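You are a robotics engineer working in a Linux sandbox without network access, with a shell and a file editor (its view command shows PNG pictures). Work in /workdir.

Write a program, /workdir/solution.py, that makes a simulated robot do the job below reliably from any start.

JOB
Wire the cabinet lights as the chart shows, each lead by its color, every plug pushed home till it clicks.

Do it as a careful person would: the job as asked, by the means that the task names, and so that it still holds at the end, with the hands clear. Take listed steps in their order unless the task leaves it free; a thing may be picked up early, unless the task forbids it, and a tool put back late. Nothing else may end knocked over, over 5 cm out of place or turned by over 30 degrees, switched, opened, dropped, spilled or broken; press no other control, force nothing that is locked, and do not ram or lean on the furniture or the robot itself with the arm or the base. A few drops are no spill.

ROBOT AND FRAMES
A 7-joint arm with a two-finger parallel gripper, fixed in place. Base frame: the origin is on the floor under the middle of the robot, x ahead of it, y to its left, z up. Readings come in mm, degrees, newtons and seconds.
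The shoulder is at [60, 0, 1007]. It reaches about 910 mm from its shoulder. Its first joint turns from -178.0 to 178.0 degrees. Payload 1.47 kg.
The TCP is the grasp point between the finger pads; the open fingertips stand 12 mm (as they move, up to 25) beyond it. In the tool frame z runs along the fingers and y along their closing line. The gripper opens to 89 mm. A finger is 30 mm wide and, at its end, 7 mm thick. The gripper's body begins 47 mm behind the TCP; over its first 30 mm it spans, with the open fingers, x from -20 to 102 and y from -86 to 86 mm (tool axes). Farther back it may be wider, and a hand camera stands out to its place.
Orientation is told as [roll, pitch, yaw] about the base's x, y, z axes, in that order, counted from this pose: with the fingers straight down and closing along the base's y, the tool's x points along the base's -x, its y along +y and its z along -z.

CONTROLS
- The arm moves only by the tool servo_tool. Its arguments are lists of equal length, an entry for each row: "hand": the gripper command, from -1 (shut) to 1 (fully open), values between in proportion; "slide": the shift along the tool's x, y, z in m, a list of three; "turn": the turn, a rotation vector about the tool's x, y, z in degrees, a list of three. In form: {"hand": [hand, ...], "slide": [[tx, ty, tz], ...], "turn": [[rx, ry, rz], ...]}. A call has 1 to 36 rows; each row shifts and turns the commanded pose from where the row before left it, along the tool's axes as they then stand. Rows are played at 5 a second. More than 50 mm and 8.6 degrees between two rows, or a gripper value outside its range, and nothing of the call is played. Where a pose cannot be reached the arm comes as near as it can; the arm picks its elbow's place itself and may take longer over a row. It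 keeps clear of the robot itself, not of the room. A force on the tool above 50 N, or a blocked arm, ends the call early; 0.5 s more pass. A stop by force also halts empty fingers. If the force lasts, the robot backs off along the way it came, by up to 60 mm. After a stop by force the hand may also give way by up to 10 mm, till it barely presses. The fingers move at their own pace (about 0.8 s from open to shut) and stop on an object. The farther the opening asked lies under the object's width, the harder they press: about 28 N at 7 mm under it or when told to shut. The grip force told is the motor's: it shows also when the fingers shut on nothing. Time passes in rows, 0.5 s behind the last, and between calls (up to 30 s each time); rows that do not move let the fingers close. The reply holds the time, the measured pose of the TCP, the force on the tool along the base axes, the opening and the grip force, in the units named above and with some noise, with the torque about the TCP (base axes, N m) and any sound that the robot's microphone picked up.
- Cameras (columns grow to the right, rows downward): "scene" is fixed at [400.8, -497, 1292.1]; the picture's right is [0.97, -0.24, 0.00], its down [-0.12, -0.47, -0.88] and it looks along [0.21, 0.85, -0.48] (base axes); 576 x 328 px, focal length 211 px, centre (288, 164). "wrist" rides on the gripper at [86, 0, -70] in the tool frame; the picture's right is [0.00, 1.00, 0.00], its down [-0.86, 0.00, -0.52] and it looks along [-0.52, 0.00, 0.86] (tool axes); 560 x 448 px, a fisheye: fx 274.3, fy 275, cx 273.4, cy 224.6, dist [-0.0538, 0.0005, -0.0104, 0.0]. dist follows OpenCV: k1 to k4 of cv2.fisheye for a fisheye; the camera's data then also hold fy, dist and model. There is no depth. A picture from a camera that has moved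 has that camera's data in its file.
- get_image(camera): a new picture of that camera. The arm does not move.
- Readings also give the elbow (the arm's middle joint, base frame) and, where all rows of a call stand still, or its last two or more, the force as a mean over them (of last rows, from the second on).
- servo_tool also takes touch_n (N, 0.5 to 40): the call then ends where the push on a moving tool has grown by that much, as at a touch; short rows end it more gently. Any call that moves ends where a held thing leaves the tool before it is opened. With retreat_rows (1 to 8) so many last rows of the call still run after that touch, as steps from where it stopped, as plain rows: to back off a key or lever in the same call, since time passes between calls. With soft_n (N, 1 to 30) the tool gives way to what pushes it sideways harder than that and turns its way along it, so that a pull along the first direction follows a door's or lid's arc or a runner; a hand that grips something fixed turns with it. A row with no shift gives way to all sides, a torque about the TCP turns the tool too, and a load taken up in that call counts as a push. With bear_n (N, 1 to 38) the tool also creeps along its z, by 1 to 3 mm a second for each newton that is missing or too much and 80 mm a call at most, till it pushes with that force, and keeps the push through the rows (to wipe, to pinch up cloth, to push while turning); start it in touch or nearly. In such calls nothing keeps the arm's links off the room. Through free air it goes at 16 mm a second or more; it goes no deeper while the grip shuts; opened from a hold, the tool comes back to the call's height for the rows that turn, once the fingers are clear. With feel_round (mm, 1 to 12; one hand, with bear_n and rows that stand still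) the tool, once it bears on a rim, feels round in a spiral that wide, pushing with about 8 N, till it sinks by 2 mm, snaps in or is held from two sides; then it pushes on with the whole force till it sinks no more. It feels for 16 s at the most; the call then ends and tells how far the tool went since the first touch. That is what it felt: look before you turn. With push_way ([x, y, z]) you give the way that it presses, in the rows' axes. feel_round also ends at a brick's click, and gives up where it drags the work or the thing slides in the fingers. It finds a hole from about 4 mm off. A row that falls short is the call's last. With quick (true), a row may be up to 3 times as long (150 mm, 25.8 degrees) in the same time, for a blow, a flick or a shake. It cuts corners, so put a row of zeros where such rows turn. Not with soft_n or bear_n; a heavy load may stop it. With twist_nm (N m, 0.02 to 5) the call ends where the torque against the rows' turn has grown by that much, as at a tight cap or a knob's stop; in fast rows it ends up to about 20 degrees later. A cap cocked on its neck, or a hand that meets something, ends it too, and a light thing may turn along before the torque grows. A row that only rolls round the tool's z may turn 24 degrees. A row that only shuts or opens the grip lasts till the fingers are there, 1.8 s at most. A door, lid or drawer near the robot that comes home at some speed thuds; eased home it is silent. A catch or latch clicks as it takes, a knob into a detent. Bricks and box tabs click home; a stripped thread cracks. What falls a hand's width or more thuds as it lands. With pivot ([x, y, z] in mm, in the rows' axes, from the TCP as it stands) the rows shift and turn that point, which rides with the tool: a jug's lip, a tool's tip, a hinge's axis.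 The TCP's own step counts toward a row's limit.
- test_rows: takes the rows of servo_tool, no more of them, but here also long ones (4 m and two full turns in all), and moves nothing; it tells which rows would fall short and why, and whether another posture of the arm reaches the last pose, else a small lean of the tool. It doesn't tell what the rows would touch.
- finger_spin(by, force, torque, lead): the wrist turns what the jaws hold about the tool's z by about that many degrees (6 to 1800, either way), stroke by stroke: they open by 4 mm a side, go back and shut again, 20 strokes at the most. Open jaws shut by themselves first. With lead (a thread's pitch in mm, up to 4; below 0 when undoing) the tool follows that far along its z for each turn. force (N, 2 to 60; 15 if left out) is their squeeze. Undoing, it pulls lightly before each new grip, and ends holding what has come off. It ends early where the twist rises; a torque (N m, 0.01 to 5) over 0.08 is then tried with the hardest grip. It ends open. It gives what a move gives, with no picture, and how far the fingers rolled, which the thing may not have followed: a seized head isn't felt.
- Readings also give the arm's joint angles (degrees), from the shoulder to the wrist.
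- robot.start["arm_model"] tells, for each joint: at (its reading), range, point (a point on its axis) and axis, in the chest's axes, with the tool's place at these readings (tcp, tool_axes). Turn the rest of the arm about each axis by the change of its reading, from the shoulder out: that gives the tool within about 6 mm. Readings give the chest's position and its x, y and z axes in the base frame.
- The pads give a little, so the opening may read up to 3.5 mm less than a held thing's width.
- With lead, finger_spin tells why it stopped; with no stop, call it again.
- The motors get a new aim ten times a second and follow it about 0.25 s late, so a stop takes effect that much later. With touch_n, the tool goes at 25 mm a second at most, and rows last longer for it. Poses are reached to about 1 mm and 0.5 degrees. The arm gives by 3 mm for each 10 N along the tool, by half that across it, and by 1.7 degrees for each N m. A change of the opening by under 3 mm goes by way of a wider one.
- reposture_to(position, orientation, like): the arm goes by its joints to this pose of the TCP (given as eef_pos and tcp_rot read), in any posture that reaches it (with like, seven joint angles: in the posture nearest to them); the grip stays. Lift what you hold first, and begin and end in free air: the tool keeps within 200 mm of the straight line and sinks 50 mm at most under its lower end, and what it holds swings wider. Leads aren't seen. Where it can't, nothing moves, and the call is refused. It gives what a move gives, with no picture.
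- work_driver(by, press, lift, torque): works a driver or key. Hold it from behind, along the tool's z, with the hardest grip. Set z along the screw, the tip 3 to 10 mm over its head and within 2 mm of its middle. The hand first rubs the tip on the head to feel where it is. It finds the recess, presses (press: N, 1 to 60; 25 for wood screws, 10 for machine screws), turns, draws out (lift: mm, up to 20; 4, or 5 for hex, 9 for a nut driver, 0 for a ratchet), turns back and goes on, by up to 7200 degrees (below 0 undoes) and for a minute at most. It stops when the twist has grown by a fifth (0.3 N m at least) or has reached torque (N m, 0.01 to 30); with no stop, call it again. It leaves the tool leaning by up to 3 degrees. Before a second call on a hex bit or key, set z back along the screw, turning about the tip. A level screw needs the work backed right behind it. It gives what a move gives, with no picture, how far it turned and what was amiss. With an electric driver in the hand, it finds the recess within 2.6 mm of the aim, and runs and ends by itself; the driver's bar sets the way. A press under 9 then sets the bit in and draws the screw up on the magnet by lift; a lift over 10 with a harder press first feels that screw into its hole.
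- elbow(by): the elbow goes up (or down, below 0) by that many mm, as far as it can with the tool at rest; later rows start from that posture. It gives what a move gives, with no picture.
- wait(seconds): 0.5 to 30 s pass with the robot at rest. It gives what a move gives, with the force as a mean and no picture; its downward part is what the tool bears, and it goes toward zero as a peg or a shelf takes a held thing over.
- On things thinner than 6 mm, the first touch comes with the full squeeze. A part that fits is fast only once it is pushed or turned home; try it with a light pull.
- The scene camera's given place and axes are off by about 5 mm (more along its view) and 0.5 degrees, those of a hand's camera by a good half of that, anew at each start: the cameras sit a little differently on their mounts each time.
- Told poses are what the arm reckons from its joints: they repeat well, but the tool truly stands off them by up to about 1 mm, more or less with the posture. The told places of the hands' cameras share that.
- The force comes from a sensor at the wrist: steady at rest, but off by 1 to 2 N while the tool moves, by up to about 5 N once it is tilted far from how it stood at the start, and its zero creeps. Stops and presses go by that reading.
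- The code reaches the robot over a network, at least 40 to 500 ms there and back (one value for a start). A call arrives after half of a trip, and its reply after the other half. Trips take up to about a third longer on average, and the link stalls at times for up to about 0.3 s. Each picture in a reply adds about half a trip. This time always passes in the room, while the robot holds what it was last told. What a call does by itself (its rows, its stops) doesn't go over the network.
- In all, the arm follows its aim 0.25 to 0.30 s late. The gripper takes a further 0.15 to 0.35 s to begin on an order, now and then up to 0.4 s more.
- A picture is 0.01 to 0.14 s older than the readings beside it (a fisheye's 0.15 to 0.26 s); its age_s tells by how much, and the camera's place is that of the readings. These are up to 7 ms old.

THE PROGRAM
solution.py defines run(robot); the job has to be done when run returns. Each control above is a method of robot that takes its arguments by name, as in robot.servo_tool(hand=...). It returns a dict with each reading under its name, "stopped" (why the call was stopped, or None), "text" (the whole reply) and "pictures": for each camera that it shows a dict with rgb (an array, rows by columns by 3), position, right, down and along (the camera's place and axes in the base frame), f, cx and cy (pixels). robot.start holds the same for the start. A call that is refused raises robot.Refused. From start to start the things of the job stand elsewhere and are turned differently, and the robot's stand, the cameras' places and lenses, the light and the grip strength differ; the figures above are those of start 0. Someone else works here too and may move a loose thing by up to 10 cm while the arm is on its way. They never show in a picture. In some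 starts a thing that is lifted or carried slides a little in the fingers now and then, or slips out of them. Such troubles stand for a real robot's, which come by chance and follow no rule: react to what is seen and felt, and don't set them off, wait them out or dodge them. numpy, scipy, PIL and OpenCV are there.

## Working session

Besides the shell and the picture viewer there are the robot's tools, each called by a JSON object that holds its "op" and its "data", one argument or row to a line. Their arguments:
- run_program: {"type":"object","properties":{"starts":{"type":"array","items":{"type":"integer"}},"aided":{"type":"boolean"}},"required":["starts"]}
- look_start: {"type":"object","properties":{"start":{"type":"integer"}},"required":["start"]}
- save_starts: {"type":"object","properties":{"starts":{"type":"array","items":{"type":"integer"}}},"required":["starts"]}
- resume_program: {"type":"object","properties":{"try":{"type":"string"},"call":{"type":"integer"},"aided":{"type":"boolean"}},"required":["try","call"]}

Start 0 reads:
time_s: 0.0
eef_pos: [110.9, 412.6, 1059.8]
tcp_rot: [0.0, 0.0, 0.0]
wrist_force: [0.0, 0.0, 0.0]
moment: [0.0, 0.0, 0.0]
gripper_width: 88.9
gripper_force: 0.2
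joint angles: [82.2, -12.4, 0.7, 114.8, 0.1, 77.6, -97.1]
elbow: [58.3, -11.3, 1304.0]
chest position: [-0.1, -0.1, 1007.1]
chest axes: [[1.0, 0.0002, 0.0], [-0.0002, 1.0, 0.0], [0.0, 0.0, 1.0]]
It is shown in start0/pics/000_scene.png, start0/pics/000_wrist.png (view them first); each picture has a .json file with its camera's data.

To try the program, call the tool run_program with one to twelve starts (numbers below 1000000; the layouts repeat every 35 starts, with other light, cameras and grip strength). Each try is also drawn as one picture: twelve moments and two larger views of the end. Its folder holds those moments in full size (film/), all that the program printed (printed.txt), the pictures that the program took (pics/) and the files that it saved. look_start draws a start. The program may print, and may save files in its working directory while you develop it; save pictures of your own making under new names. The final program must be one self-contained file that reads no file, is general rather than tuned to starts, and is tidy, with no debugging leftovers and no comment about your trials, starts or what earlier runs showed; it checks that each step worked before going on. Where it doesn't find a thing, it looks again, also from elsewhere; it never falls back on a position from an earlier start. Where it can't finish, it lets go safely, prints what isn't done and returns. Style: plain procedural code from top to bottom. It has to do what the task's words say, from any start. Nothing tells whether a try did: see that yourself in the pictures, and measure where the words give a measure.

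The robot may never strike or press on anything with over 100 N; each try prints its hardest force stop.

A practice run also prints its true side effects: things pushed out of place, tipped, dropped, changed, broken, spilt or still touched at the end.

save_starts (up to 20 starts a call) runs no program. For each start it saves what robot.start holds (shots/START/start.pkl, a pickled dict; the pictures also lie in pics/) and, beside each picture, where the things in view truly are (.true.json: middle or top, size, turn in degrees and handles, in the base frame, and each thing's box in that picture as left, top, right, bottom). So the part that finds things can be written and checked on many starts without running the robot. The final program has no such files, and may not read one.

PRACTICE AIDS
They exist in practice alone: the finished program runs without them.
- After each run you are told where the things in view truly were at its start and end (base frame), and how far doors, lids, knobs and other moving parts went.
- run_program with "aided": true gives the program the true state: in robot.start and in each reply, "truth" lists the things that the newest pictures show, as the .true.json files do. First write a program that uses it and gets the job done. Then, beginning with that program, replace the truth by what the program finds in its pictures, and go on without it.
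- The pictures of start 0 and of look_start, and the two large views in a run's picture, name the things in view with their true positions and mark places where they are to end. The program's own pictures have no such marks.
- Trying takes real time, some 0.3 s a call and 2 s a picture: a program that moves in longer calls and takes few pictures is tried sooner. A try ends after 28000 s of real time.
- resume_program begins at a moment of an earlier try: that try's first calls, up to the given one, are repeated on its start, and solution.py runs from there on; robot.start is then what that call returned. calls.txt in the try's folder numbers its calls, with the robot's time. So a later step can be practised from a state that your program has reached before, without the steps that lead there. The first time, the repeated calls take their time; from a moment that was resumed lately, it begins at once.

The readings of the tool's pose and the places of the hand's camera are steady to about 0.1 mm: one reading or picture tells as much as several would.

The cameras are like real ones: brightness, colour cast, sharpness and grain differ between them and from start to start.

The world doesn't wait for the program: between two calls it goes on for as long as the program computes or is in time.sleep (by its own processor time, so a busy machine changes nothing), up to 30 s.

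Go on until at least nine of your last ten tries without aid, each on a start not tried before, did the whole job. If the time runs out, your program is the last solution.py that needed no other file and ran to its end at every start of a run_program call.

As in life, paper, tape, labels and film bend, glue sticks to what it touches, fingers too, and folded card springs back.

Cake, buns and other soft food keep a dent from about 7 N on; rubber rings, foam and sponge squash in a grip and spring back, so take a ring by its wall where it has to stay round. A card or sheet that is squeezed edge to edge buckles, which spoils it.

```bash
cd /workdir && ls -laR . | head -50 && cat start0/pics/*.json; nproc; free -g; python3 -c "import cv2, scipy, numpy; print(cv2.__version__, scipy.__version__, numpy.__version__)"
```

```text
.:
total 16
drwxr-xr-x  4 agent agent 4096 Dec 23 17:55 .
drwxr-xr-x 22 root  root  4096 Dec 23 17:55 ..
drwxr-xr-x  2 agent agent 4096 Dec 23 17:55 pics
drwxr-xr-x  3 agent agent 4096 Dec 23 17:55 start0

./pics:
total 8
drwxr-xr-x 2 agent agent 4096 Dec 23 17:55 .
drwxr-xr-x 4 agent agent 4096 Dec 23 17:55 ..

./start0:
total 12
drwxr-xr-x 3 agent agent 4096 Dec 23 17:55 .
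drwxr-xr-x 4 agent agent 4096 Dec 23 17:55 ..
drwxr-xr-x 2 agent agent 4096 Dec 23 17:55 pics

./start0/pics:
total 664
drwxr-xr-x 2 agent agent   4096 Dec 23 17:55 .
drwxr-xr-x 3 agent agent   4096 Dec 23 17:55 ..
-rw-r--r-- 1 agent agent    197 Jan  1  1970 000_scene.json
-rw-r--r-- 1 agent agent 336043 Jan  1  1970 000_scene.png
-rw-r--r-- 1 agent agent    266 Jan  1  1970 000_wrist.json
-rw-r--r-- 1 agent agent 320923 Jan  1  1970 000_wrist.png
{"position": [400.8, -497.0, 1292.1], "right": [0.9704, -0.2413, 0.0], "down": [-0.1167, -0.4694, -0.8752], "along": [0.2112, 0.8494, -0.4837], "f": 211.4, "cx": 288.0, "cy": 164.0, "age_s": 0.075}{"position": [24.0, 412.3, 1130.3], "right": [-0.0009, 1.0, -0.0003], "down": [0.8561, 0.001, 0.5169], "along": [0.5169, 0.0002, -0.8561], "f": 274.3, "cx": 273.4, "cy": 224.6, "fy": 275.0, "dist": [-0.0538, 0.0005, -0.0104, 0.0], "model": "fisheye", "age_s": 0.176}2
               total        used        free      shared  buff/cache   available
Mem:               3           0           3           0           0           3
Swap:              0           0           0
4.12.0 1.16.1 2.3.5
```

View /workdir/start0/pics/000_scene.png

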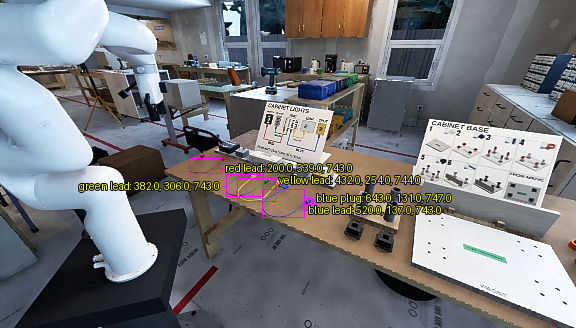

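View /workdir/start0/pics/000_wrist.png

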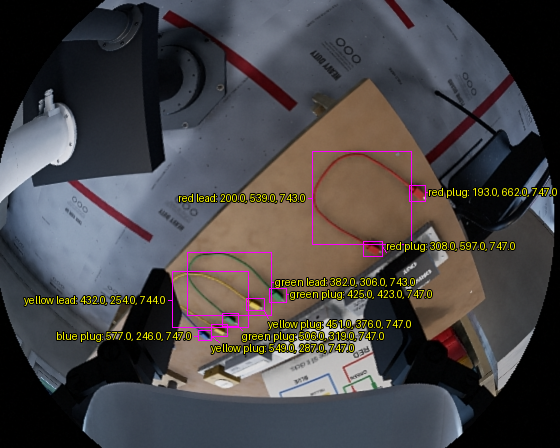

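{"op": "save_starts", "data": {
  "starts": [0,1,2,3,4,5,6,7,8,9,10,11,12,13,14,15,16,17,18,19]
}}

```text
shots/0: start.pkl, pics/000_scene.true.json, pics/000_wrist.true.json
shots/1: start.pkl, pics/000_scene.true.json, pics/000_wrist.true.json
shots/2: start.pkl, pics/000_scene.true.json, pics/000_wrist.true.json
shots/3: start.pkl, pics/000_scene.true.json, pics/000_wrist.true.json
shots/4: start.pkl, pics/000_scene.true.json, pics/000_wrist.true.json
shots/5: start.pkl, pics/000_scene.true.json, pics/000_wrist.true.json
shots/6: start.pkl, pics/000_scene.true.json, pics/000_wrist.true.json
shots/7: start.pkl, pics/000_scene.true.json, pics/000_wrist.true.json
shots/8: start.pkl, pics/000_scene.true.json, pics/000_wrist.true.json
shots/9: start.pkl, pics/000_scene.true.json, pics/000_wrist.true.json
shots/10: start.pkl, pics/000_scene.true.json, pics/000_wrist.true.json
shots/11: start.pkl, pics/000_scene.true.json, pics/000_wrist.true.json
shots/12: start.pkl, pics/000_scene.true.json, pics/000_wrist.true.json
shots/13: start.pkl, pics/000_scene.true.json, pics/000_wrist.true.json
shots/14: start.pkl, pics/000_scene.true.json, pics/000_wrist.true.json
shots/15: start.pkl, pics/000_scene.true.json, pics/000_wrist.true.json
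shots/16: start.pkl, pics/000_scene.true.json, pics/000_wrist.true.json
shots/17: start.pkl, pics/000_scene.true.json, pics/000_wrist.true.json
shots/18: start.pkl, pics/000_scene.true.json, pics/000_wrist.true.json
shots/19: start.pkl, pics/000_scene.true.json, pics/000_wrist.true.json
```

{"op": "look_start", "data": {
  "start": 1
}}

```text
time_s: 0.0
eef_pos: [384.6, 370.8, 1054.7]
tcp_rot: [0.0, 0.1, -0.1]
wrist_force: [0.0, 0.0, 0.0]
moment: [0.0, 0.0, 0.0]
gripper_width: 89.0
gripper_force: 0.1
joint angles: [48.1, 2.6, 0.7, 99.5, 0.0, 78.0, -131.1]
elbow: [102.9, 49.0, 1297.0]
chest position: [-0.1, 0.1, 1007.2]
chest axes: [[1.0, 0.0002, 0.0], [-0.0002, 1.0, 0.0], [0.0, 0.0, 1.0]]
pictures: runs/002_start1/pics/000_scene.png, runs/002_start1/pics/000_wrist.png
```

```bash
cd /workdir && ls shots/0 shots/0/pics && cat shots/0/pics/*.true.json && python3 -c "
import pickle
d=pickle.load(open('shots/0/start.pkl','rb'))
for k,v in d.items():
    if k!='pictures': print(k,v)
    else:
        for c,p in v.items(): print(c,{a:(b if a!='rgb' else b.shape) for a,b in p.items()})
"
```

```text
shots/0:
pics
start.pkl

shots/0/pics:
000_scene.json
000_scene.png
000_scene.true.json
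000_wrist.json
000_wrist.png
000_wrist.true.json
{"time_s": 0.0, "things": [{"name": "red lead", "centre": [200.0, 539.0, 743.0], "corners": [[224.0, 481.0, 742.0], [298.0, 579.0, 747.0], [183.0, 644.0, 747.0], [137.0, 530.0, 742.0]], "top_z": 747.0, "box": [189, 158, 221, 173]}, {"name": "red plug", "centre": [193.0, 662.0, 747.0], "size": [14.0, 14.0, 46.0], "yaw": -29.0, "tilt": 90, "foot_top_z": [740.0, 754.0]}, {"name": "red plug", "centre": [308.0, 597.0, 747.0], "size": [14.0, 14.0, 46.0], "yaw": -29.0, "tilt": 90, "foot_top_z": [740.0, 754.0]}, {"name": "green lead", "centre": [382.0, 306.0, 743.0], "corners": [[488.0, 305.0, 747.0], [407.0, 409.0, 747.0], [324.0, 321.0, 742.0], [381.0, 245.0, 742.0]], "top_z": 747.0, "box": [226, 174, 263, 196]}, {"name": "green plug", "centre": [425.0, 423.0, 747.0], "size": [14.0, 14.0, 50.0], "yaw": -52.0, "tilt": 90, "foot_top_z": [740.0, 754.0]}, {"name": "green plug", "centre": [506.0, 319.0, 747.0], "size": [14.0, 14.0, 50.0], "yaw": -52.0, "tilt": 90, "foot_top_z": [740.0, 754.0]}, {"name": "yellow lead", "centre": [432.0, 254.0, 744.0], "corners": [[451.0, 194.0, 742.0], [535.0, 272.0, 747.0], [437.0, 360.0, 747.0], [371.0, 250.0, 745.0]], "top_z": 747.0, "box": [237, 178, 275, 201]}, {"name": "yellow plug", "centre": [451.0, 376.0, 747.0], "size": [14.0, 14.0, 46.0], "yaw": -42.0, "tilt": 90, "foot_top_z": [740.0, 754.0]}, {"name": "yellow plug", "centre": [549.0, 287.0, 747.0], "size": [14.0, 14.0, 46.0], "yaw": -42.0, "tilt": 90, "foot_top_z": [740.0, 754.0]}, {"name": "blue lead", "centre": [520.0, 137.0, 743.0], "corners": [[625.0, 121.0, 747.0], [559.0, 235.0, 747.0], [464.0, 160.0, 742.0], [507.0, 78.0, 742.0]], "top_z": 747.0, "box": [262, 189, 304, 217]}, {"name": "blue plug", "centre": [577.0, 246.0, 747.0], "size":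 [14.0, 14.0, 46.0], "yaw": -60.0, "tilt": 90, "foot_top_z": [740.0, 754.0]}, {"name": "blue plug", "centre": [643.0, 131.0, 747.0], "size": [14.0, 14.0, 46.0], "yaw": -60.0, "tilt": 90, "foot_top_z": [740.0, 754.0], "box": [304, 198, 312, 204]}]}{"time_s": 0.0, "things": [{"name": "red lead", "centre": [200.0, 539.0, 743.0], "corners": [[224.0, 481.0, 742.0], [298.0, 579.0, 747.0], [183.0, 644.0, 747.0], [137.0, 530.0, 742.0]], "top_z": 747.0, "box": [312, 151, 411, 244]}, {"name": "red plug", "centre": [193.0, 662.0, 747.0], "size": [14.0, 14.0, 46.0], "yaw": -29.0, "tilt": 90, "foot_top_z": [740.0, 754.0], "box": [409, 185, 425, 201]}, {"name": "red plug", "centre": [308.0, 597.0, 747.0], "size": [14.0, 14.0, 46.0], "yaw": -29.0, "tilt": 90, "foot_top_z": [740.0, 754.0], "box": [363, 241, 382, 256]}, {"name": "green lead", "centre": [382.0, 306.0, 743.0], "corners": [[488.0, 305.0, 747.0], [407.0, 409.0, 747.0], [324.0, 321.0, 742.0], [381.0, 245.0, 742.0]], "top_z": 747.0, "box": [187, 252, 271, 315]}, {"name": "green plug", "centre": [425.0, 423.0, 747.0], "size": [14.0, 14.0, 50.0], "yaw": -52.0, "tilt": 90, "foot_top_z": [740.0, 754.0], "box": [269, 288, 286, 302]}, {"name": "green plug", "centre": [506.0, 319.0, 747.0], "size": [14.0, 14.0, 50.0], "yaw": -52.0, "tilt": 90, "foot_top_z": [740.0, 754.0], "box": [222, 313, 238, 326]}, {"name": "yellow lead", "centre": [432.0, 254.0, 744.0], "corners": [[451.0, 194.0, 742.0], [535.0, 272.0, 747.0], [437.0, 360.0, 747.0], [371.0, 250.0, 745.0]], "top_z": 747.0, "box": [172, 271, 248, 327]}, {"name": "yellow plug", "centre": [451.0, 376.0, 747.0], "size": [14.0, 14.0, 46.0], "yaw": -42.0, "tilt": 90, "foot_top_z": [740.0, 754.0], "box": [246, 298, 264, 310]}, {"name": "yellow plug", "centre": [549.0, 287.0, 747.0], "size":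 [14.0, 14.0, 46.0], "yaw": -42.0, "tilt": 90, "foot_top_z": [740.0, 754.0], "box": [211, 324, 227, 336]}, {"name": "blue lead", "centre": [520.0, 137.0, 743.0], "corners": [[625.0, 121.0, 747.0], [559.0, 235.0, 747.0], [464.0, 160.0, 742.0], [507.0, 78.0, 742.0]], "top_z": 747.0}, {"name": "blue plug", "centre": [577.0, 246.0, 747.0], "size": [14.0, 14.0, 46.0], "yaw": -60.0, "tilt": 90, "foot_top_z": [740.0, 754.0], "box": [198, 330, 211, 340]}, {"name": "blue plug", "centre": [643.0, 131.0, 747.0], "size": [14.0, 14.0, 46.0], "yaw": -60.0, "tilt": 90, "foot_top_z": [740.0, 754.0]}]}stopped None
text time_s: 0.0
eef_pos: [110.9, 412.6, 1059.8]
tcp_rot: [0.0, 0.0, 0.0]
wrist_force: [0.0, 0.0, 0.0]
moment: [0.0, 0.0, 0.0]
gripper_width: 88.9
gripper_force: 0.2
joint angles: [82.2, -12.4, 0.7, 114.8, 0.1, 77.6, -97.1]
elbow: [58.3, -11.3, 1304.0]
chest position: [-0.1, -0.1, 1007.1]
chest axes: [[1.0, 0.0002, 0.0], [-0.0002, 1.0, 0.0], [0.0, 0.0, 1.0]]
time_s 0.0
eef_pos [110.9, 412.6, 1059.8]
tcp_rot [0.0, 0.0, 0.0]
wrist_force [0.0, 0.0, 0.0]
moment [0.0, 0.0, 0.0]
gripper_width 88.9
gripper_force 0.2
joint angles [82.2, -12.4, 0.7, 114.8, 0.1, 77.6, -97.1]
elbow [58.3, -11.3, 1304.0]
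chest position [-0.1, -0.1, 1007.1]
chest axes [[1.0, 0.0002, 0.0], [-0.0002, 1.0, 0.0], [0.0, 0.0, 1.0]]
scene {'position': array([ 400.8, -497. , 1292.1]), 'right': array([ 0.9704, -0.2413,  0.    ]), 'down': array([-0.1167, -0.4694, -0.8752]), 'along': array([ 0.2112,  0.8494, -0.4837]), 'f': 211.4, 'cx': 288.0, 'cy': 164.0, 'age_s': 0.075, 'rgb': (328, 576, 3)}
wrist {'position': array([  24. ,  412.3, 1130.3]), 'right': array([-9.e-04,  1.e+00, -3.e-04]), 'down': array([0.8561, 0.001 , 0.5169]), 'along': array([ 5.169e-01,  2.000e-04, -8.561e-01]), 'f': 274.3, 'cx': 273.4, 'cy': 224.6, 'fy': 275.0, 'dist': array([-0.0538,  0.0005, -0.0104,  0.    ]), 'model': 'fisheye', 'age_s': 0.176, 'rgb': (448, 560, 3)}
arm_model {'at': [82.17, -12.37, 0.71, 114.76, 0.15, 77.62, -97.14], 'range': [[-175.0, 175.0], [-116.0, 118.0], [-175.0, 175.0], [-3.0, 181.0], [-175.0, 175.0], [-95.0, 178.0], [-175.0, 175.0]], 'point': [[60.0, 0.0, 0.0], [60.0, 0.0, 0.0], [51.4, -62.2, 286.2], [57.8, -11.3, 297.4], [101.4, 337.1, 299.7], [101.4, 337.1, 299.7], [110.9, 412.5, 202.6]], 'axis': [[0.0, 0.0, 1.0], [-0.9907, 0.1362, 0.0], [-0.0292, -0.2122, 0.9768], [-0.9922, 0.1243, -0.0026], [0.122, 0.9691, -0.2145], [-0.9922, 0.1248, -0.0001], [0.0001, -0.0002, -1.0]], 'slides': [False, False, False, False, False, False, False], 'tcp': [110.9, 412.5, 52.8], 'tool_axes': [[-1.0, 0.0005, -0.0001], [0.0005, 1.0, -0.0002], [0.0001, -0.0002, -1.0]]}
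```

View /workdir/runs/002_start1/pics/000_wrist.png

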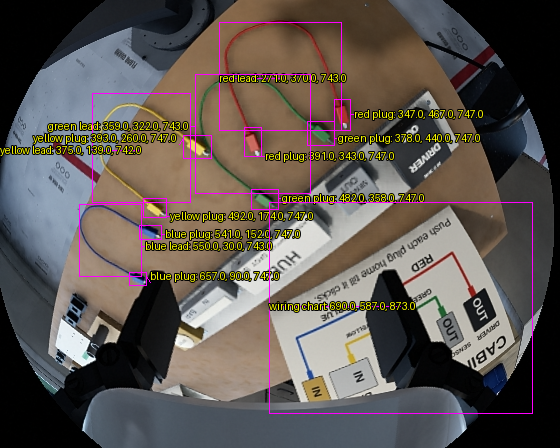

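View /workdir/runs/002_start1/pics/000_scene.png

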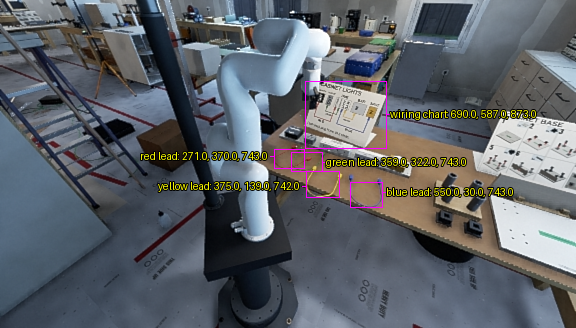

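```bash
cd /workdir && mkdir -p tmp && cat > tmp/mont.py <<'E'
import pickle,cv2,numpy as np,sys
def mont(ims,cols):
    h,w=ims[0].shape[:2]
    rows=(len(ims)+cols-1)//cols
    M=np.zeros((rows*h,cols*w,3),np.uint8)
    for i,im in enumerate(ims):
        M[i//cols*h:(i//cols+1)*h,i%cols*w:(i%cols+1)*w]=im
    return M
if __name__=='__main__':
  for cam in ['wrist','scene']:
    for j,rng in enumerate([range(0,9),range(9,18)]):
        ims=[]
        for s in rng:
            d=pickle.load(open(f'shots/{s}/start.pkl','rb'))
            im=d['pictures'][cam]['rgb'][:,:,::-1].copy()
            cv2.putText(im,str(s),(5,25),0,0.9,(0,255,255),2)
            ims.append(im)
        cv2.imwrite(f'tmp/m_{cam}{j}.png',mont(ims,3))
E
python3 tmp/mont.py
python3 - <<'E'
import pickle,json
for s in range(20):
    d=pickle.load(open(f'/workdir/shots/{s}/start.pkl','rb'))
    print(s,d['eef_pos'],d['tcp_rot'],d['pictures']['scene']['position'],d['pictures']['scene']['f'],d['pictures']['scene']['rgb'].shape,d['pictures']['wrist']['f'],d['chest position'])
    names=set()
    for c in ['scene','wrist']:
        t=json.load(open(f'/workdir/shots/{s}/pics/000_{c}.true.json'))
        for th in t['things']:
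            if 'lead' not in th['name'] and 'plug' not in th['name']: names.add(json.dumps({k:v for k,v in th.items() if k!='box'}))
    print('   ',names)
E
```

```text
0 [110.9, 412.6, 1059.8] [0.0, 0.0, 0.0] [ 400.8 -497.  1292.1] 211.4 (328, 576, 3) 274.3 [-0.1, -0.1, 1007.1]
    set()
1 [384.6, 370.8, 1054.7] [0.0, 0.1, -0.1] [  50.7 -497.3 1451.6] 213.8 (328, 576, 3) 274.3 [-0.1, 0.1, 1007.2]
    {'{"name": "wiring chart", "centre": [690.0, 587.0, 873.0], "size": [420.0, 193.0, 265.0], "yaw": -53.0, "tilt": 0, "foot_top_z": [740.0, 1005.0]}'}
2 [131.3, 428.0, 1011.1] [0.0, -0.1, 0.1] [ 221.4  649.4 1450.6] 203.8 (328, 576, 3) 274.3 [-0.0, 0.1, 1006.9]
    set()
3 [489.6, -72.3, 1010.7] [0.1, -0.1, 0.1] [ 400.4 -641.4 1284.4] 200.0 (328, 576, 3) 274.3 [-0.1, 0.1, 1006.9]
    {'{"name": "leg tube", "centre": [810.0, -131.0, 791.0], "size": [34.0, 34.0, 91.0], "yaw": -45.0, "tilt": 0, "foot_top_z": [746.0, 837.0]}', '{"name": "leg tube", "centre": [873.0, -67.0, 791.0], "size": [34.0, 34.0, 91.0], "yaw": -45.0, "tilt": 0, "foot_top_z": [746.0, 837.0]}', '{"name": "leg socket", "centre": [806.0, -269.0, 758.0], "size": [54.0, 54.0, 37.0], "yaw": -45.0, "tilt": 0, "foot_top_z": [740.0, 777.0]}', '{"name": "leg socket", "centre": [739.0, -201.0, 758.0], "size": [54.0, 54.0, 37.0], "yaw": -45.0, "tilt": 0, "foot_top_z": [740.0, 777.0]}'}
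4 [395.3, 358.7, 1102.3] [0.0, 0.0, 0.0] [  50.3  647.  1291.9] 230.8 (328, 576, 3) 274.3 [0.1, -0.0, 1007.0]
    set()
5 [151.4, 415.9, 1018.2] [0.0, 0.0, 0.0] [  50.9 -647.2 1291.9] 231.6 (328, 576, 3) 274.3 [-0.1, -0.1, 1007.0]
    set()
6 [383.1, 33.7, 1065.4] [0.0, 0.0, 0.0] [  50.   498.2 1450.7] 175.9 (328, 576, 3) 274.3 [0.0, 0.2, 1007.0]
    set()
7 [385.9, 67.2, 1088.6] [-0.1, 0.1, 0.1] [ 220.8  498.4 1450.7] 196.9 (328, 576, 3) 274.3 [0.0, -0.1, 1007.1]
    {'{"name": "leg tube", "centre": [704.0, -25.0, 791.0], "size": [34.0, 34.0, 91.0], "yaw": -45.0, "tilt": 0, "foot_top_z": [746.0, 837.0]}', '{"name": "leg socket", "centre": [633.0, -95.0, 758.0], "size": [54.0, 54.0, 37.0], "yaw": -45.0, "tilt": 0, "foot_top_z": [740.0, 777.0]}'}
8 [220.9, 457.7, 1065.7] [0.0, 0.0, 0.0] [ 399.3 -497.1 1291.8] 198.5 (328, 576, 3) 274.3 [0.1, -0.0, 1007.0]
    set()
9 [428.3, 175.3, 1065.9] [0.0, -0.1, 0.0] [ 397.9 -498.  1451.8] 221.2 (328, 576, 3) 274.3 [-0.1, -0.1, 1006.9]
    set()
10 [395.7, 181.9, 1028.4] [0.0, 0.0, 0.0] [ 398.2 -648.4 1451.2] 215.4 (328, 576, 3) 274.3 [0.1, -0.1, 1007.0]
    set()
11 [430.8, -38.5, 1046.5] [0.0, -0.1, 0.0] [ 220.4  497.7 1291.1] 198.7 (328, 576, 3) 274.3 [0.1, 0.1, 1007.0]
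    set()
12 [442.8, 217.0, 1093.3] [0.0, 0.0, 0.0] [  51.6  499.2 1450.7] 209.7 (328, 576, 3) 274.3 [0.1, -0.0, 1007.1]
    set()
13 [326.7, 420.6, 1062.5] [-0.1, 0.0, 0.0] [ 221.1 -497.6 1451.4] 239.2 (328, 576, 3) 274.3 [0.1, -0.1, 1006.9]
    set()
14 [448.6, 28.1, 1081.9] [0.1, 0.0, 0.0] [ 221.7 -497.  1293.2] 205.9 (328, 576, 3) 274.3 [0.1, -0.1, 1007.0]
    {'{"name": "leg socket", "centre": [739.0, -60.0, 758.0], "size": [54.0, 54.0, 37.0], "yaw": -45.0, "tilt": 0, "foot_top_z": [740.0, 777.0]}'}
15 [132.3, 374.7, 1049.0] [0.0, 0.1, 0.0] [ 398.9  499.4 1450.5] 238.1 (328, 576, 3) 274.3 [-0.0, 0.1, 1007.1]
    set()
16 [397.5, 356.5, 1048.2] [0.0, 0.0, 0.0] [ 219.4 -647.1 1291.8] 237.6 (328, 576, 3) 274.3 [0.1, -0.0, 1006.8]
    set()
17 [312.2, 290.7, 1024.1] [0.0, 0.0, 0.0] [ 400.2 -646.8 1292.1] 211.0 (328, 576, 3) 274.3 [-0.1, 0.0, 1006.9]
    set()
18 [240.8, 436.6, 1107.0] [0.0, 0.0, 0.0] [ 222.1 -647.5 1452.4] 231.9 (328, 576, 3) 274.3 [0.1, -0.1, 1006.9]
    set()
19 [39.0, 461.2, 1110.8] [0.0, 0.0, 0.1] [ 399.3  647.5 1451.3] 199.8 (328, 576, 3) 274.3 [-0.0, 0.1, 1007.1]
    set()
```

View /workdir/tmp/m_wrist0.png

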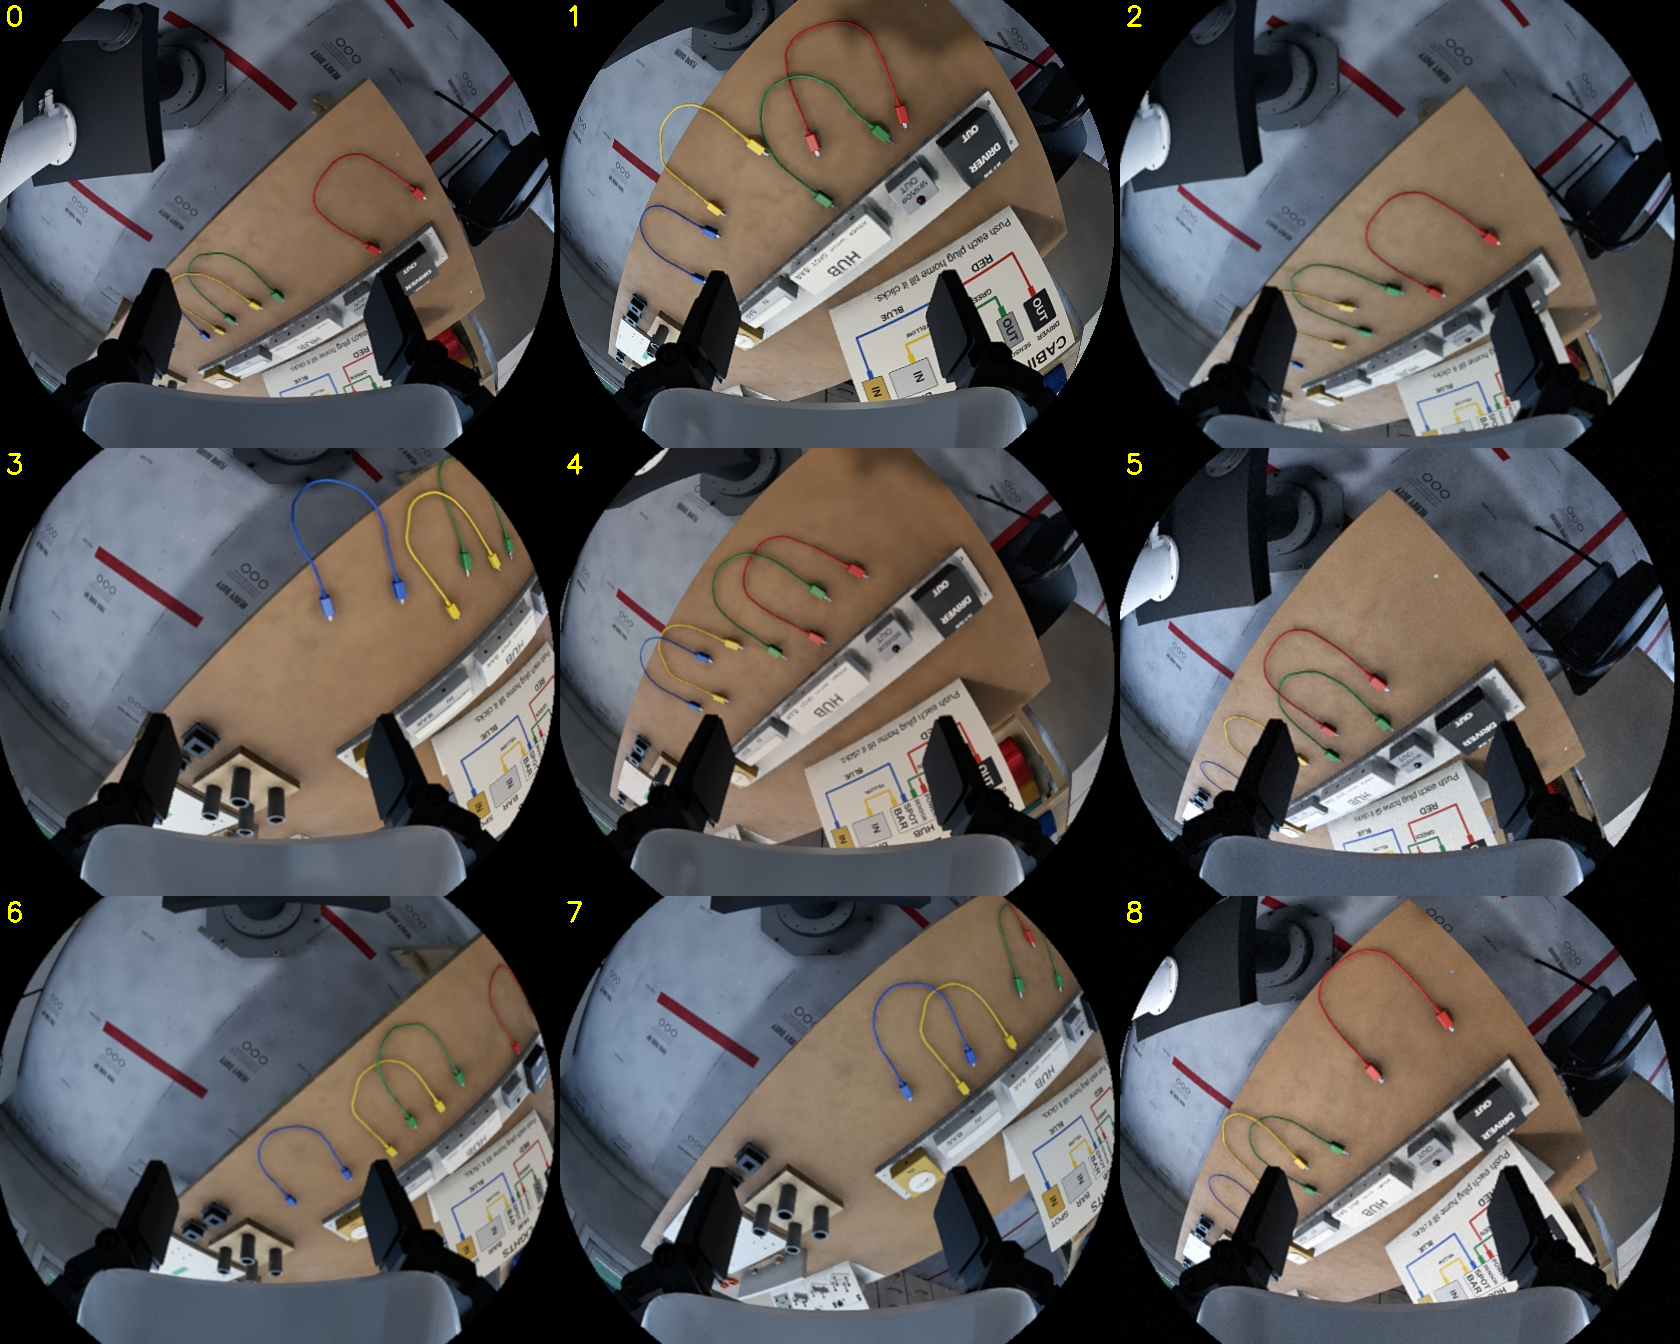

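View /workdir/tmp/m_scene0.png

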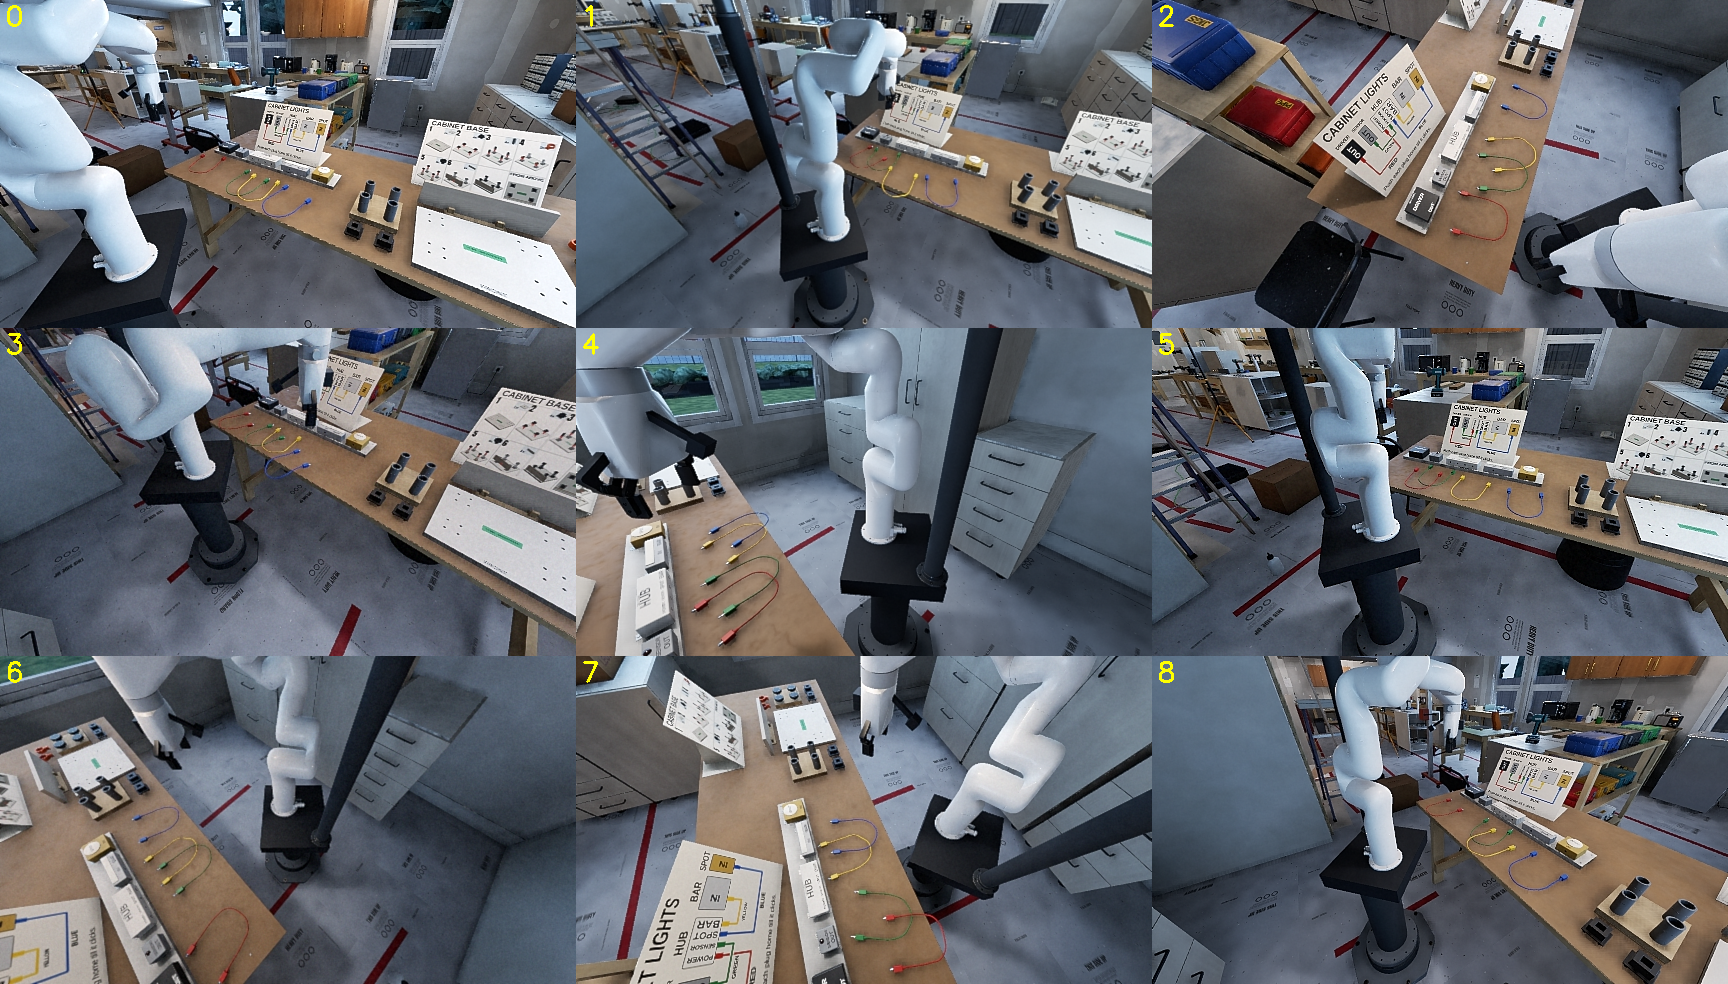

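{"op": "save_starts", "data": {
  "starts": [20,21,22,23,24,25,26,27,28,29,30,31,32,33,34]
}}

```text
shots/20: start.pkl, pics/000_scene.true.json, pics/000_wrist.true.json
shots/21: start.pkl, pics/000_scene.true.json, pics/000_wrist.true.json
shots/22: start.pkl, pics/000_scene.true.json, pics/000_wrist.true.json
shots/23: start.pkl, pics/000_scene.true.json, pics/000_wrist.true.json
shots/24: start.pkl, pics/000_scene.true.json, pics/000_wrist.true.json
shots/25: start.pkl, pics/000_scene.true.json, pics/000_wrist.true.json
shots/26: start.pkl, pics/000_scene.true.json, pics/000_wrist.true.json
shots/27: start.pkl, pics/000_scene.true.json, pics/000_wrist.true.json
shots/28: start.pkl, pics/000_scene.true.json, pics/000_wrist.true.json
shots/29: start.pkl, pics/000_scene.true.json, pics/000_wrist.true.json
shots/30: start.pkl, pics/000_scene.true.json, pics/000_wrist.true.json
shots/31: start.pkl, pics/000_scene.true.json, pics/000_wrist.true.json
shots/32: start.pkl, pics/000_scene.true.json, pics/000_wrist.true.json
shots/33: start.pkl, pics/000_scene.true.json, pics/000_wrist.true.json
shots/34: start.pkl, pics/000_scene.true.json, pics/000_wrist.true.json
```

```bash
cd /workdir && cat > tmp/ortho0.py <<'E'
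import pickle,cv2,numpy as np,sys,json
sys.path.insert(0,'tmp')
from mont import mont
def project(p,P):
    d=P-np.array(p['position'])
    x=d@np.array(p['right']);y=d@np.array(p['down']);z=d@np.array(p['along'])
    if p.get('model')=='fisheye':
        r=np.hypot(x,y);th=np.arctan2(r,z);k=p['dist']
        td=th*(1+k[0]*th**2+k[1]*th**4+k[2]*th**6+k[3]*th**8)
        s=td/np.maximum(r,1e-9)
        s=np.where(th<1.35,s,1e3)
        return p['cx']+p['f']*x*s,p['cy']+p['fy']*y*s
    z=np.maximum(z,1e-3)
    return p['cx']+p['f']*x/z,p['cy']+p['f']*y/z
if __name__=='__main__':
  ims=[]
  for s in range(35):
    d=pickle.load(open(f'shots/{s}/start.pkl','rb'))
    u=np.array([1,-1,0])/2**.5; v=np.array([1,1,0])/2**.5
    U,V=np.meshgrid(np.arange(-500,650,2.),np.arange(950,250,-2.))
    P=U[...,None]*u+V[...,None]*v+np.array([0,0,747])
    p=d['pictures']['wrist']
    a,b=project(p,P)
    im=cv2.remap(p['rgb'][:,:,::-1],a.astype('f4'),b.astype('f4'),cv2.INTER_LINEAR)
    cv2.putText(im,str(s),(5,25),0,0.9,(0,255,255),2)
    ims.append(im)
  for j in range(3):
    cv2.imwrite(f'tmp/o{j}.png',mont(ims[j*12:j*12+12],3))
E
python3 tmp/ortho0.py
python3 - <<'E'
import pickle,json,numpy as np
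for s in range(35):
    d=pickle.load(open(f'/workdir/shots/{s}/start.pkl','rb'))
    th={}
    for c in ['scene','wrist']:
        t=json.load(open(f'/workdir/shots/{s}/pics/000_{c}.true.json'))
        for x in t['things']:
            if 'plug' in x['name'] or 'chart' in x['name']: th[(x['name'],tuple(x['centre']))]=x
    out=[]
    for (n,c),x in th.items():
        out.append(f"{n[0]}({(c[0]-c[1])/2**.5:.0f},{(c[0]+c[1])/2**.5:.0f},{c[2]:.0f};{x['yaw']:.0f},{x['tilt']},{x['size'][2]:.0f})")
    print(s,' '.join(out))
E
```

```text
0 r(-332,605,747;-29,90,46) r(-204,640,747;-29,90,46) g(1,600,747;-52,90,50) g(132,583,747;-52,90,50) y(53,585,747;-42,90,46) y(185,591,747;-42,90,46) b(234,582,747;-60,90,46) b(362,547,747;-60,90,46)
1 r(-85,576,747;-70,90,46) r(34,519,747;-70,90,46) g(-44,578,747;-38,90,50) g(88,594,747;-38,90,50) y(94,462,747;-41,90,46) y(225,471,747;-41,90,46) b(275,490,747;-28,90,46) b(401,528,747;-28,90,46) w(73,903,873;-53,0,265)
2 r(-219,591,747;-35,90,46) r(-89,615,747;-35,90,46) g(-46,562,747;-25,90,50) g(78,607,747;-25,90,50) y(45,534,747;-15,90,46) y(159,600,747;-15,90,46) b(338,595,747;-50,90,46) b(470,584,747;-50,90,46)
3 r(-69,417,747;-77,90,46) g(16,483,747;-63,90,50) g(141,443,747;-68,90,50) y(76,479,747;-40,90,46) y(208,491,747;-40,90,46) b(267,404,747;-67,90,46) b(359,355,747;-71,90,46)
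4 r(-11,549,747;-29,90,46) r(117,585,747;-30,90,46) g(56,534,747;-36,90,50) g(187,553,747;-37,90,50) y(231,484,747;-24,90,46) y(354,532,747;-24,90,46) b(298,455,747;-25,90,46) b(423,499,747;-25,90,46)
5 r(-75,482,747;-44,90,46) r(57,489,747;-40,90,46) g(-24,544,747;-48,90,50) g(107,537,747;-48,90,50) y(169,501,747;-51,90,46)
6 r(-274,614,747;-30,90,46) r(-147,648,747;-30,90,46) g(41,587,747;-44,90,50) g(173,589,747;-44,90,50) y(107,604,747;-41,90,46) y(238,613,747;-41,90,46) b(337,594,747;-56,90,46) b(467,569,747;-56,90,46)
7 r(-313,443,747;-58,90,46) r(-185,412,747;-58,89,46) g(-202,523,747;-69,90,50) g(-81,470,747;-69,90,50) y(-1,544,747;-43,90,46) y(132,549,747;-42,90,46) b(87,511,747;-58,90,46) b(216,482,747;-57,90,46)
8 r(-233,519,747;-51,90,46) r(-102,505,747;-51,90,46) g(49,556,747;-33,90,50) g(178,584,747;-33,90,50) y(129,525,747;-53,90,46) y(260,504,747;-55,90,46) b(330,552,747;-51,90,46) b(460,538,747;-51,90,46)
9 r(-260,493,747;-41,90,46) r(-128,501,747;-41,90,46) g(-45,527,747;-35,90,50) g(85,549,747;-35,90,50) y(123,467,747;-62,90,46) y(249,427,747;-62,90,46) b(171,486,747;-37,90,46) b(303,503,747;-37,90,46)
10 r(-272,537,747;-45,90,46) r(-139,538,747;-45,90,46) g(64,607,747;-68,90,50) g(185,554,747;-68,90,50) y(97,527,747;-48,90,46) y(229,519,747;-48,90,46) b(303,560,747;-28,90,46) b(430,598,747;-28,90,46)
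11 r(-158,459,747;-49,90,46) r(-26,449,747;-49,90,46) g(-11,583,747;-54,90,50) g(120,562,747;-54,90,50) y(156,479,747;-33,90,46) y(286,506,747;-33,90,46) b(346,474,747;-56,90,46) b(477,450,747;-56,90,46)
12 r(-309,575,747;-79,90,46) r(-201,501,747;-79,90,46) g(-101,566,747;-46,90,50) g(32,562,747;-44,90,50) y(-41,584,747;-72,90,46) y(74,518,747;-72,90,46) b(270,509,747;-49,90,46) b(402,500,747;-49,90,46)
13 r(-170,576,747;-42,90,46) r(-38,581,747;-42,90,46) g(44,525,747;-15,90,50) g(158,591,747;-15,90,50) y(204,494,747;-10,90,46) b(446,518,747;-14,90,46) b(559,587,747;-14,90,46)
14 r(-256,591,747;-69,90,46) r(-135,538,747;-69,90,46) g(-23,581,747;-39,90,50) g(109,594,747;-39,90,50) y(55,636,747;-71,90,46) y(174,580,747;-71,90,46) b(142,513,747;-65,90,46) b(267,468,747;-65,90,46)
15 r(-61,617,747;-39,90,46) r(71,632,747;-37,90,46) g(-6,610,747;-34,90,50) g(124,631,747;-38,90,50) y(202,581,747;-80,90,46) y(300,529,747;-74,90,46) b(237,532,747;-30,90,46) b(384,562,747;-35,90,46)
16 r(-209,606,747;-76,90,46) r(-95,538,747;-76,90,46) g(-35,578,747;-45,90,50) g(98,578,747;-45,90,50) y(69,441,747;-19,90,46) y(189,499,747;-19,90,46) b(391,562,747;-45,90,46) b(523,562,747;-45,90,46)
17 r(-194,474,747;-29,90,46) r(-66,509,747;-29,90,46) g(-6,532,747;-31,90,50) g(122,565,747;-32,90,50) y(52,629,747;-56,90,46) y(181,602,747;-56,90,46) b(248,535,747;-52,90,46)
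18 r(-59,519,747;-31,90,46) r(69,552,747;-31,90,46) g(-2,549,747;-30,90,50) g(125,583,747;-30,90,50) y(171,569,747;-37,90,46)
19 r(-158,481,747;-45,90,46) r(-30,506,747;-42,90,46) g(-100,557,747;-59,90,50) g(28,524,747;-59,90,50) y(50,600,747;-49,90,46) y(182,592,747;-49,90,46) b(227,549,747;-42,90,46) b(359,556,747;-42,90,46)
20 r(-319,592,747;-62,90,46) r(-192,554,747;-62,90,46) g(-144,571,747;-51,90,50) g(-12,555,747;-51,90,50) y(-54,540,747;-64,90,46) y(71,496,747;-64,90,46) b(175,594,747;-78,90,46) b(287,523,747;-78,90,46)
21 r(-269,520,747;-56,90,46) r(-141,494,747;-56,90,46) g(-9,514,747;-34,90,50) g(120,540,747;-34,90,50) y(64,511,747;-28,90,46) y(190,549,747;-28,90,46) b(226,368,747;-34,90,46) b(356,393,747;-34,90,46) w(-40,815,873;-51,0,265)
22 r(-322,624,747;-54,90,46) r(-192,605,747;-54,90,46) g(-8,579,747;-41,90,50) g(124,590,747;-41,90,50) y(35,631,747;-54,90,46) y(163,585,747;-58,90,46) b(304,651,747;-56,90,46) b(433,626,747;-56,90,46)
23 r(-233,631,747;-52,90,46) r(-102,617,747;-51,90,46) g(-1,658,747;-84,90,50) g(103,576,747;-84,89,50) y(62,638,747;-48,90,46) y(194,631,747;-48,90,46) b(343,490,747;-17,90,46) b(460,552,747;-17,90,46)
24 r(-85,608,747;-73,90,46) r(31,546,747;-73,90,46) g(100,614,747;-46,90,50) g(228,592,747;-52,90,50) y(57,583,747;-21,90,46) y(185,646,747;-31,90,46) b(284,646,747;-50,90,46) b(415,636,747;-50,90,46)
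25 r(-25,588,747;-49,90,46) r(107,576,747;-50,90,46) g(13,527,747;-41,90,50) g(146,540,747;-41,90,50) y(223,470,747;-20,90,46) y(344,525,747;-20,90,46)
26 r(-342,569,747;-51,90,46) r(-211,556,747;-51,90,46) g(3,496,747;-40,90,50) g(134,509,747;-46,90,50) y(54,547,747;-66,90,46) y(177,499,747;-64,90,46) b(246,520,747;-48,90,46) b(378,513,747;-48,90,46)
27 r(-62,613,747;-59,90,46) r(66,579,747;-58,90,46) g(11,590,747;-74,90,50) g(126,526,747;-74,90,50) y(190,641,747;-59,90,46) y(318,608,747;-59,90,46) b(394,634,747;-58,90,46) b(523,605,747;-58,90,46)
28 r(-330,585,747;-52,90,46) r(-199,569,747;-52,90,46) g(27,503,747;-38,90,50) g(158,519,747;-37,90,50) y(79,607,747;-60,90,46) y(207,573,747;-60,90,46) b(132,453,747;-45,90,46) b(265,457,747;-43,90,46) w(138,890,873;-58,0,265)
29 r(-331,462,747;-29,90,46) r(-204,499,747;-29,90,46) g(-35,520,747;-45,90,50) g(97,521,747;-45,90,50) y(-78,607,747;-71,90,46) y(40,548,747;-71,90,46) b(231,528,747;-49,90,46) b(364,520,747;-49,90,46)
30 r(-204,542,747;-60,90,46) r(-77,508,747;-60,90,46) g(13,489,747;-15,90,50) g(129,552,747;-17,90,50) y(84,491,747;-44,90,46) y(213,482,747;-48,90,46) b(375,564,747;-36,90,46) b(506,584,747;-36,90,46)
31 r(-185,635,747;-52,90,46) r(-54,620,747;-52,90,46) g(104,602,747;-70,90,50) g(223,545,747;-70,90,50) y(167,611,747;-59,90,46) y(296,580,747;-59,90,46) b(378,596,747;-69,90,46) b(499,543,747;-69,90,46)
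32 r(-112,558,747;-54,90,46) r(18,537,747;-54,90,46) g(53,616,747;-42,90,50) g(185,624,747;-42,90,50) y(124,572,747;-20,90,46) y(244,627,747;-20,90,46) b(181,509,747;-46,90,46) b(313,506,747;-46,90,46)
33 r(-187,498,747;-10,90,46) r(-78,573,747;-10,90,46) g(80,564,747;-43,90,50) g(211,569,747;-43,90,50) y(170,541,747;-24,90,46) y(293,590,747;-23,90,46) b(396,635,747;-55,90,46) b(526,614,747;-55,90,46)
34 r(-245,484,747;-74,90,46) r(-131,419,747;-74,90,46) g(-193,593,747;-44,90,50) g(-62,596,747;-44,90,50) y(115,573,747;-80,90,46) y(223,496,747;-80,90,46) b(177,460,747;-56,90,46) b(306,433,747;-57,90,46)
```

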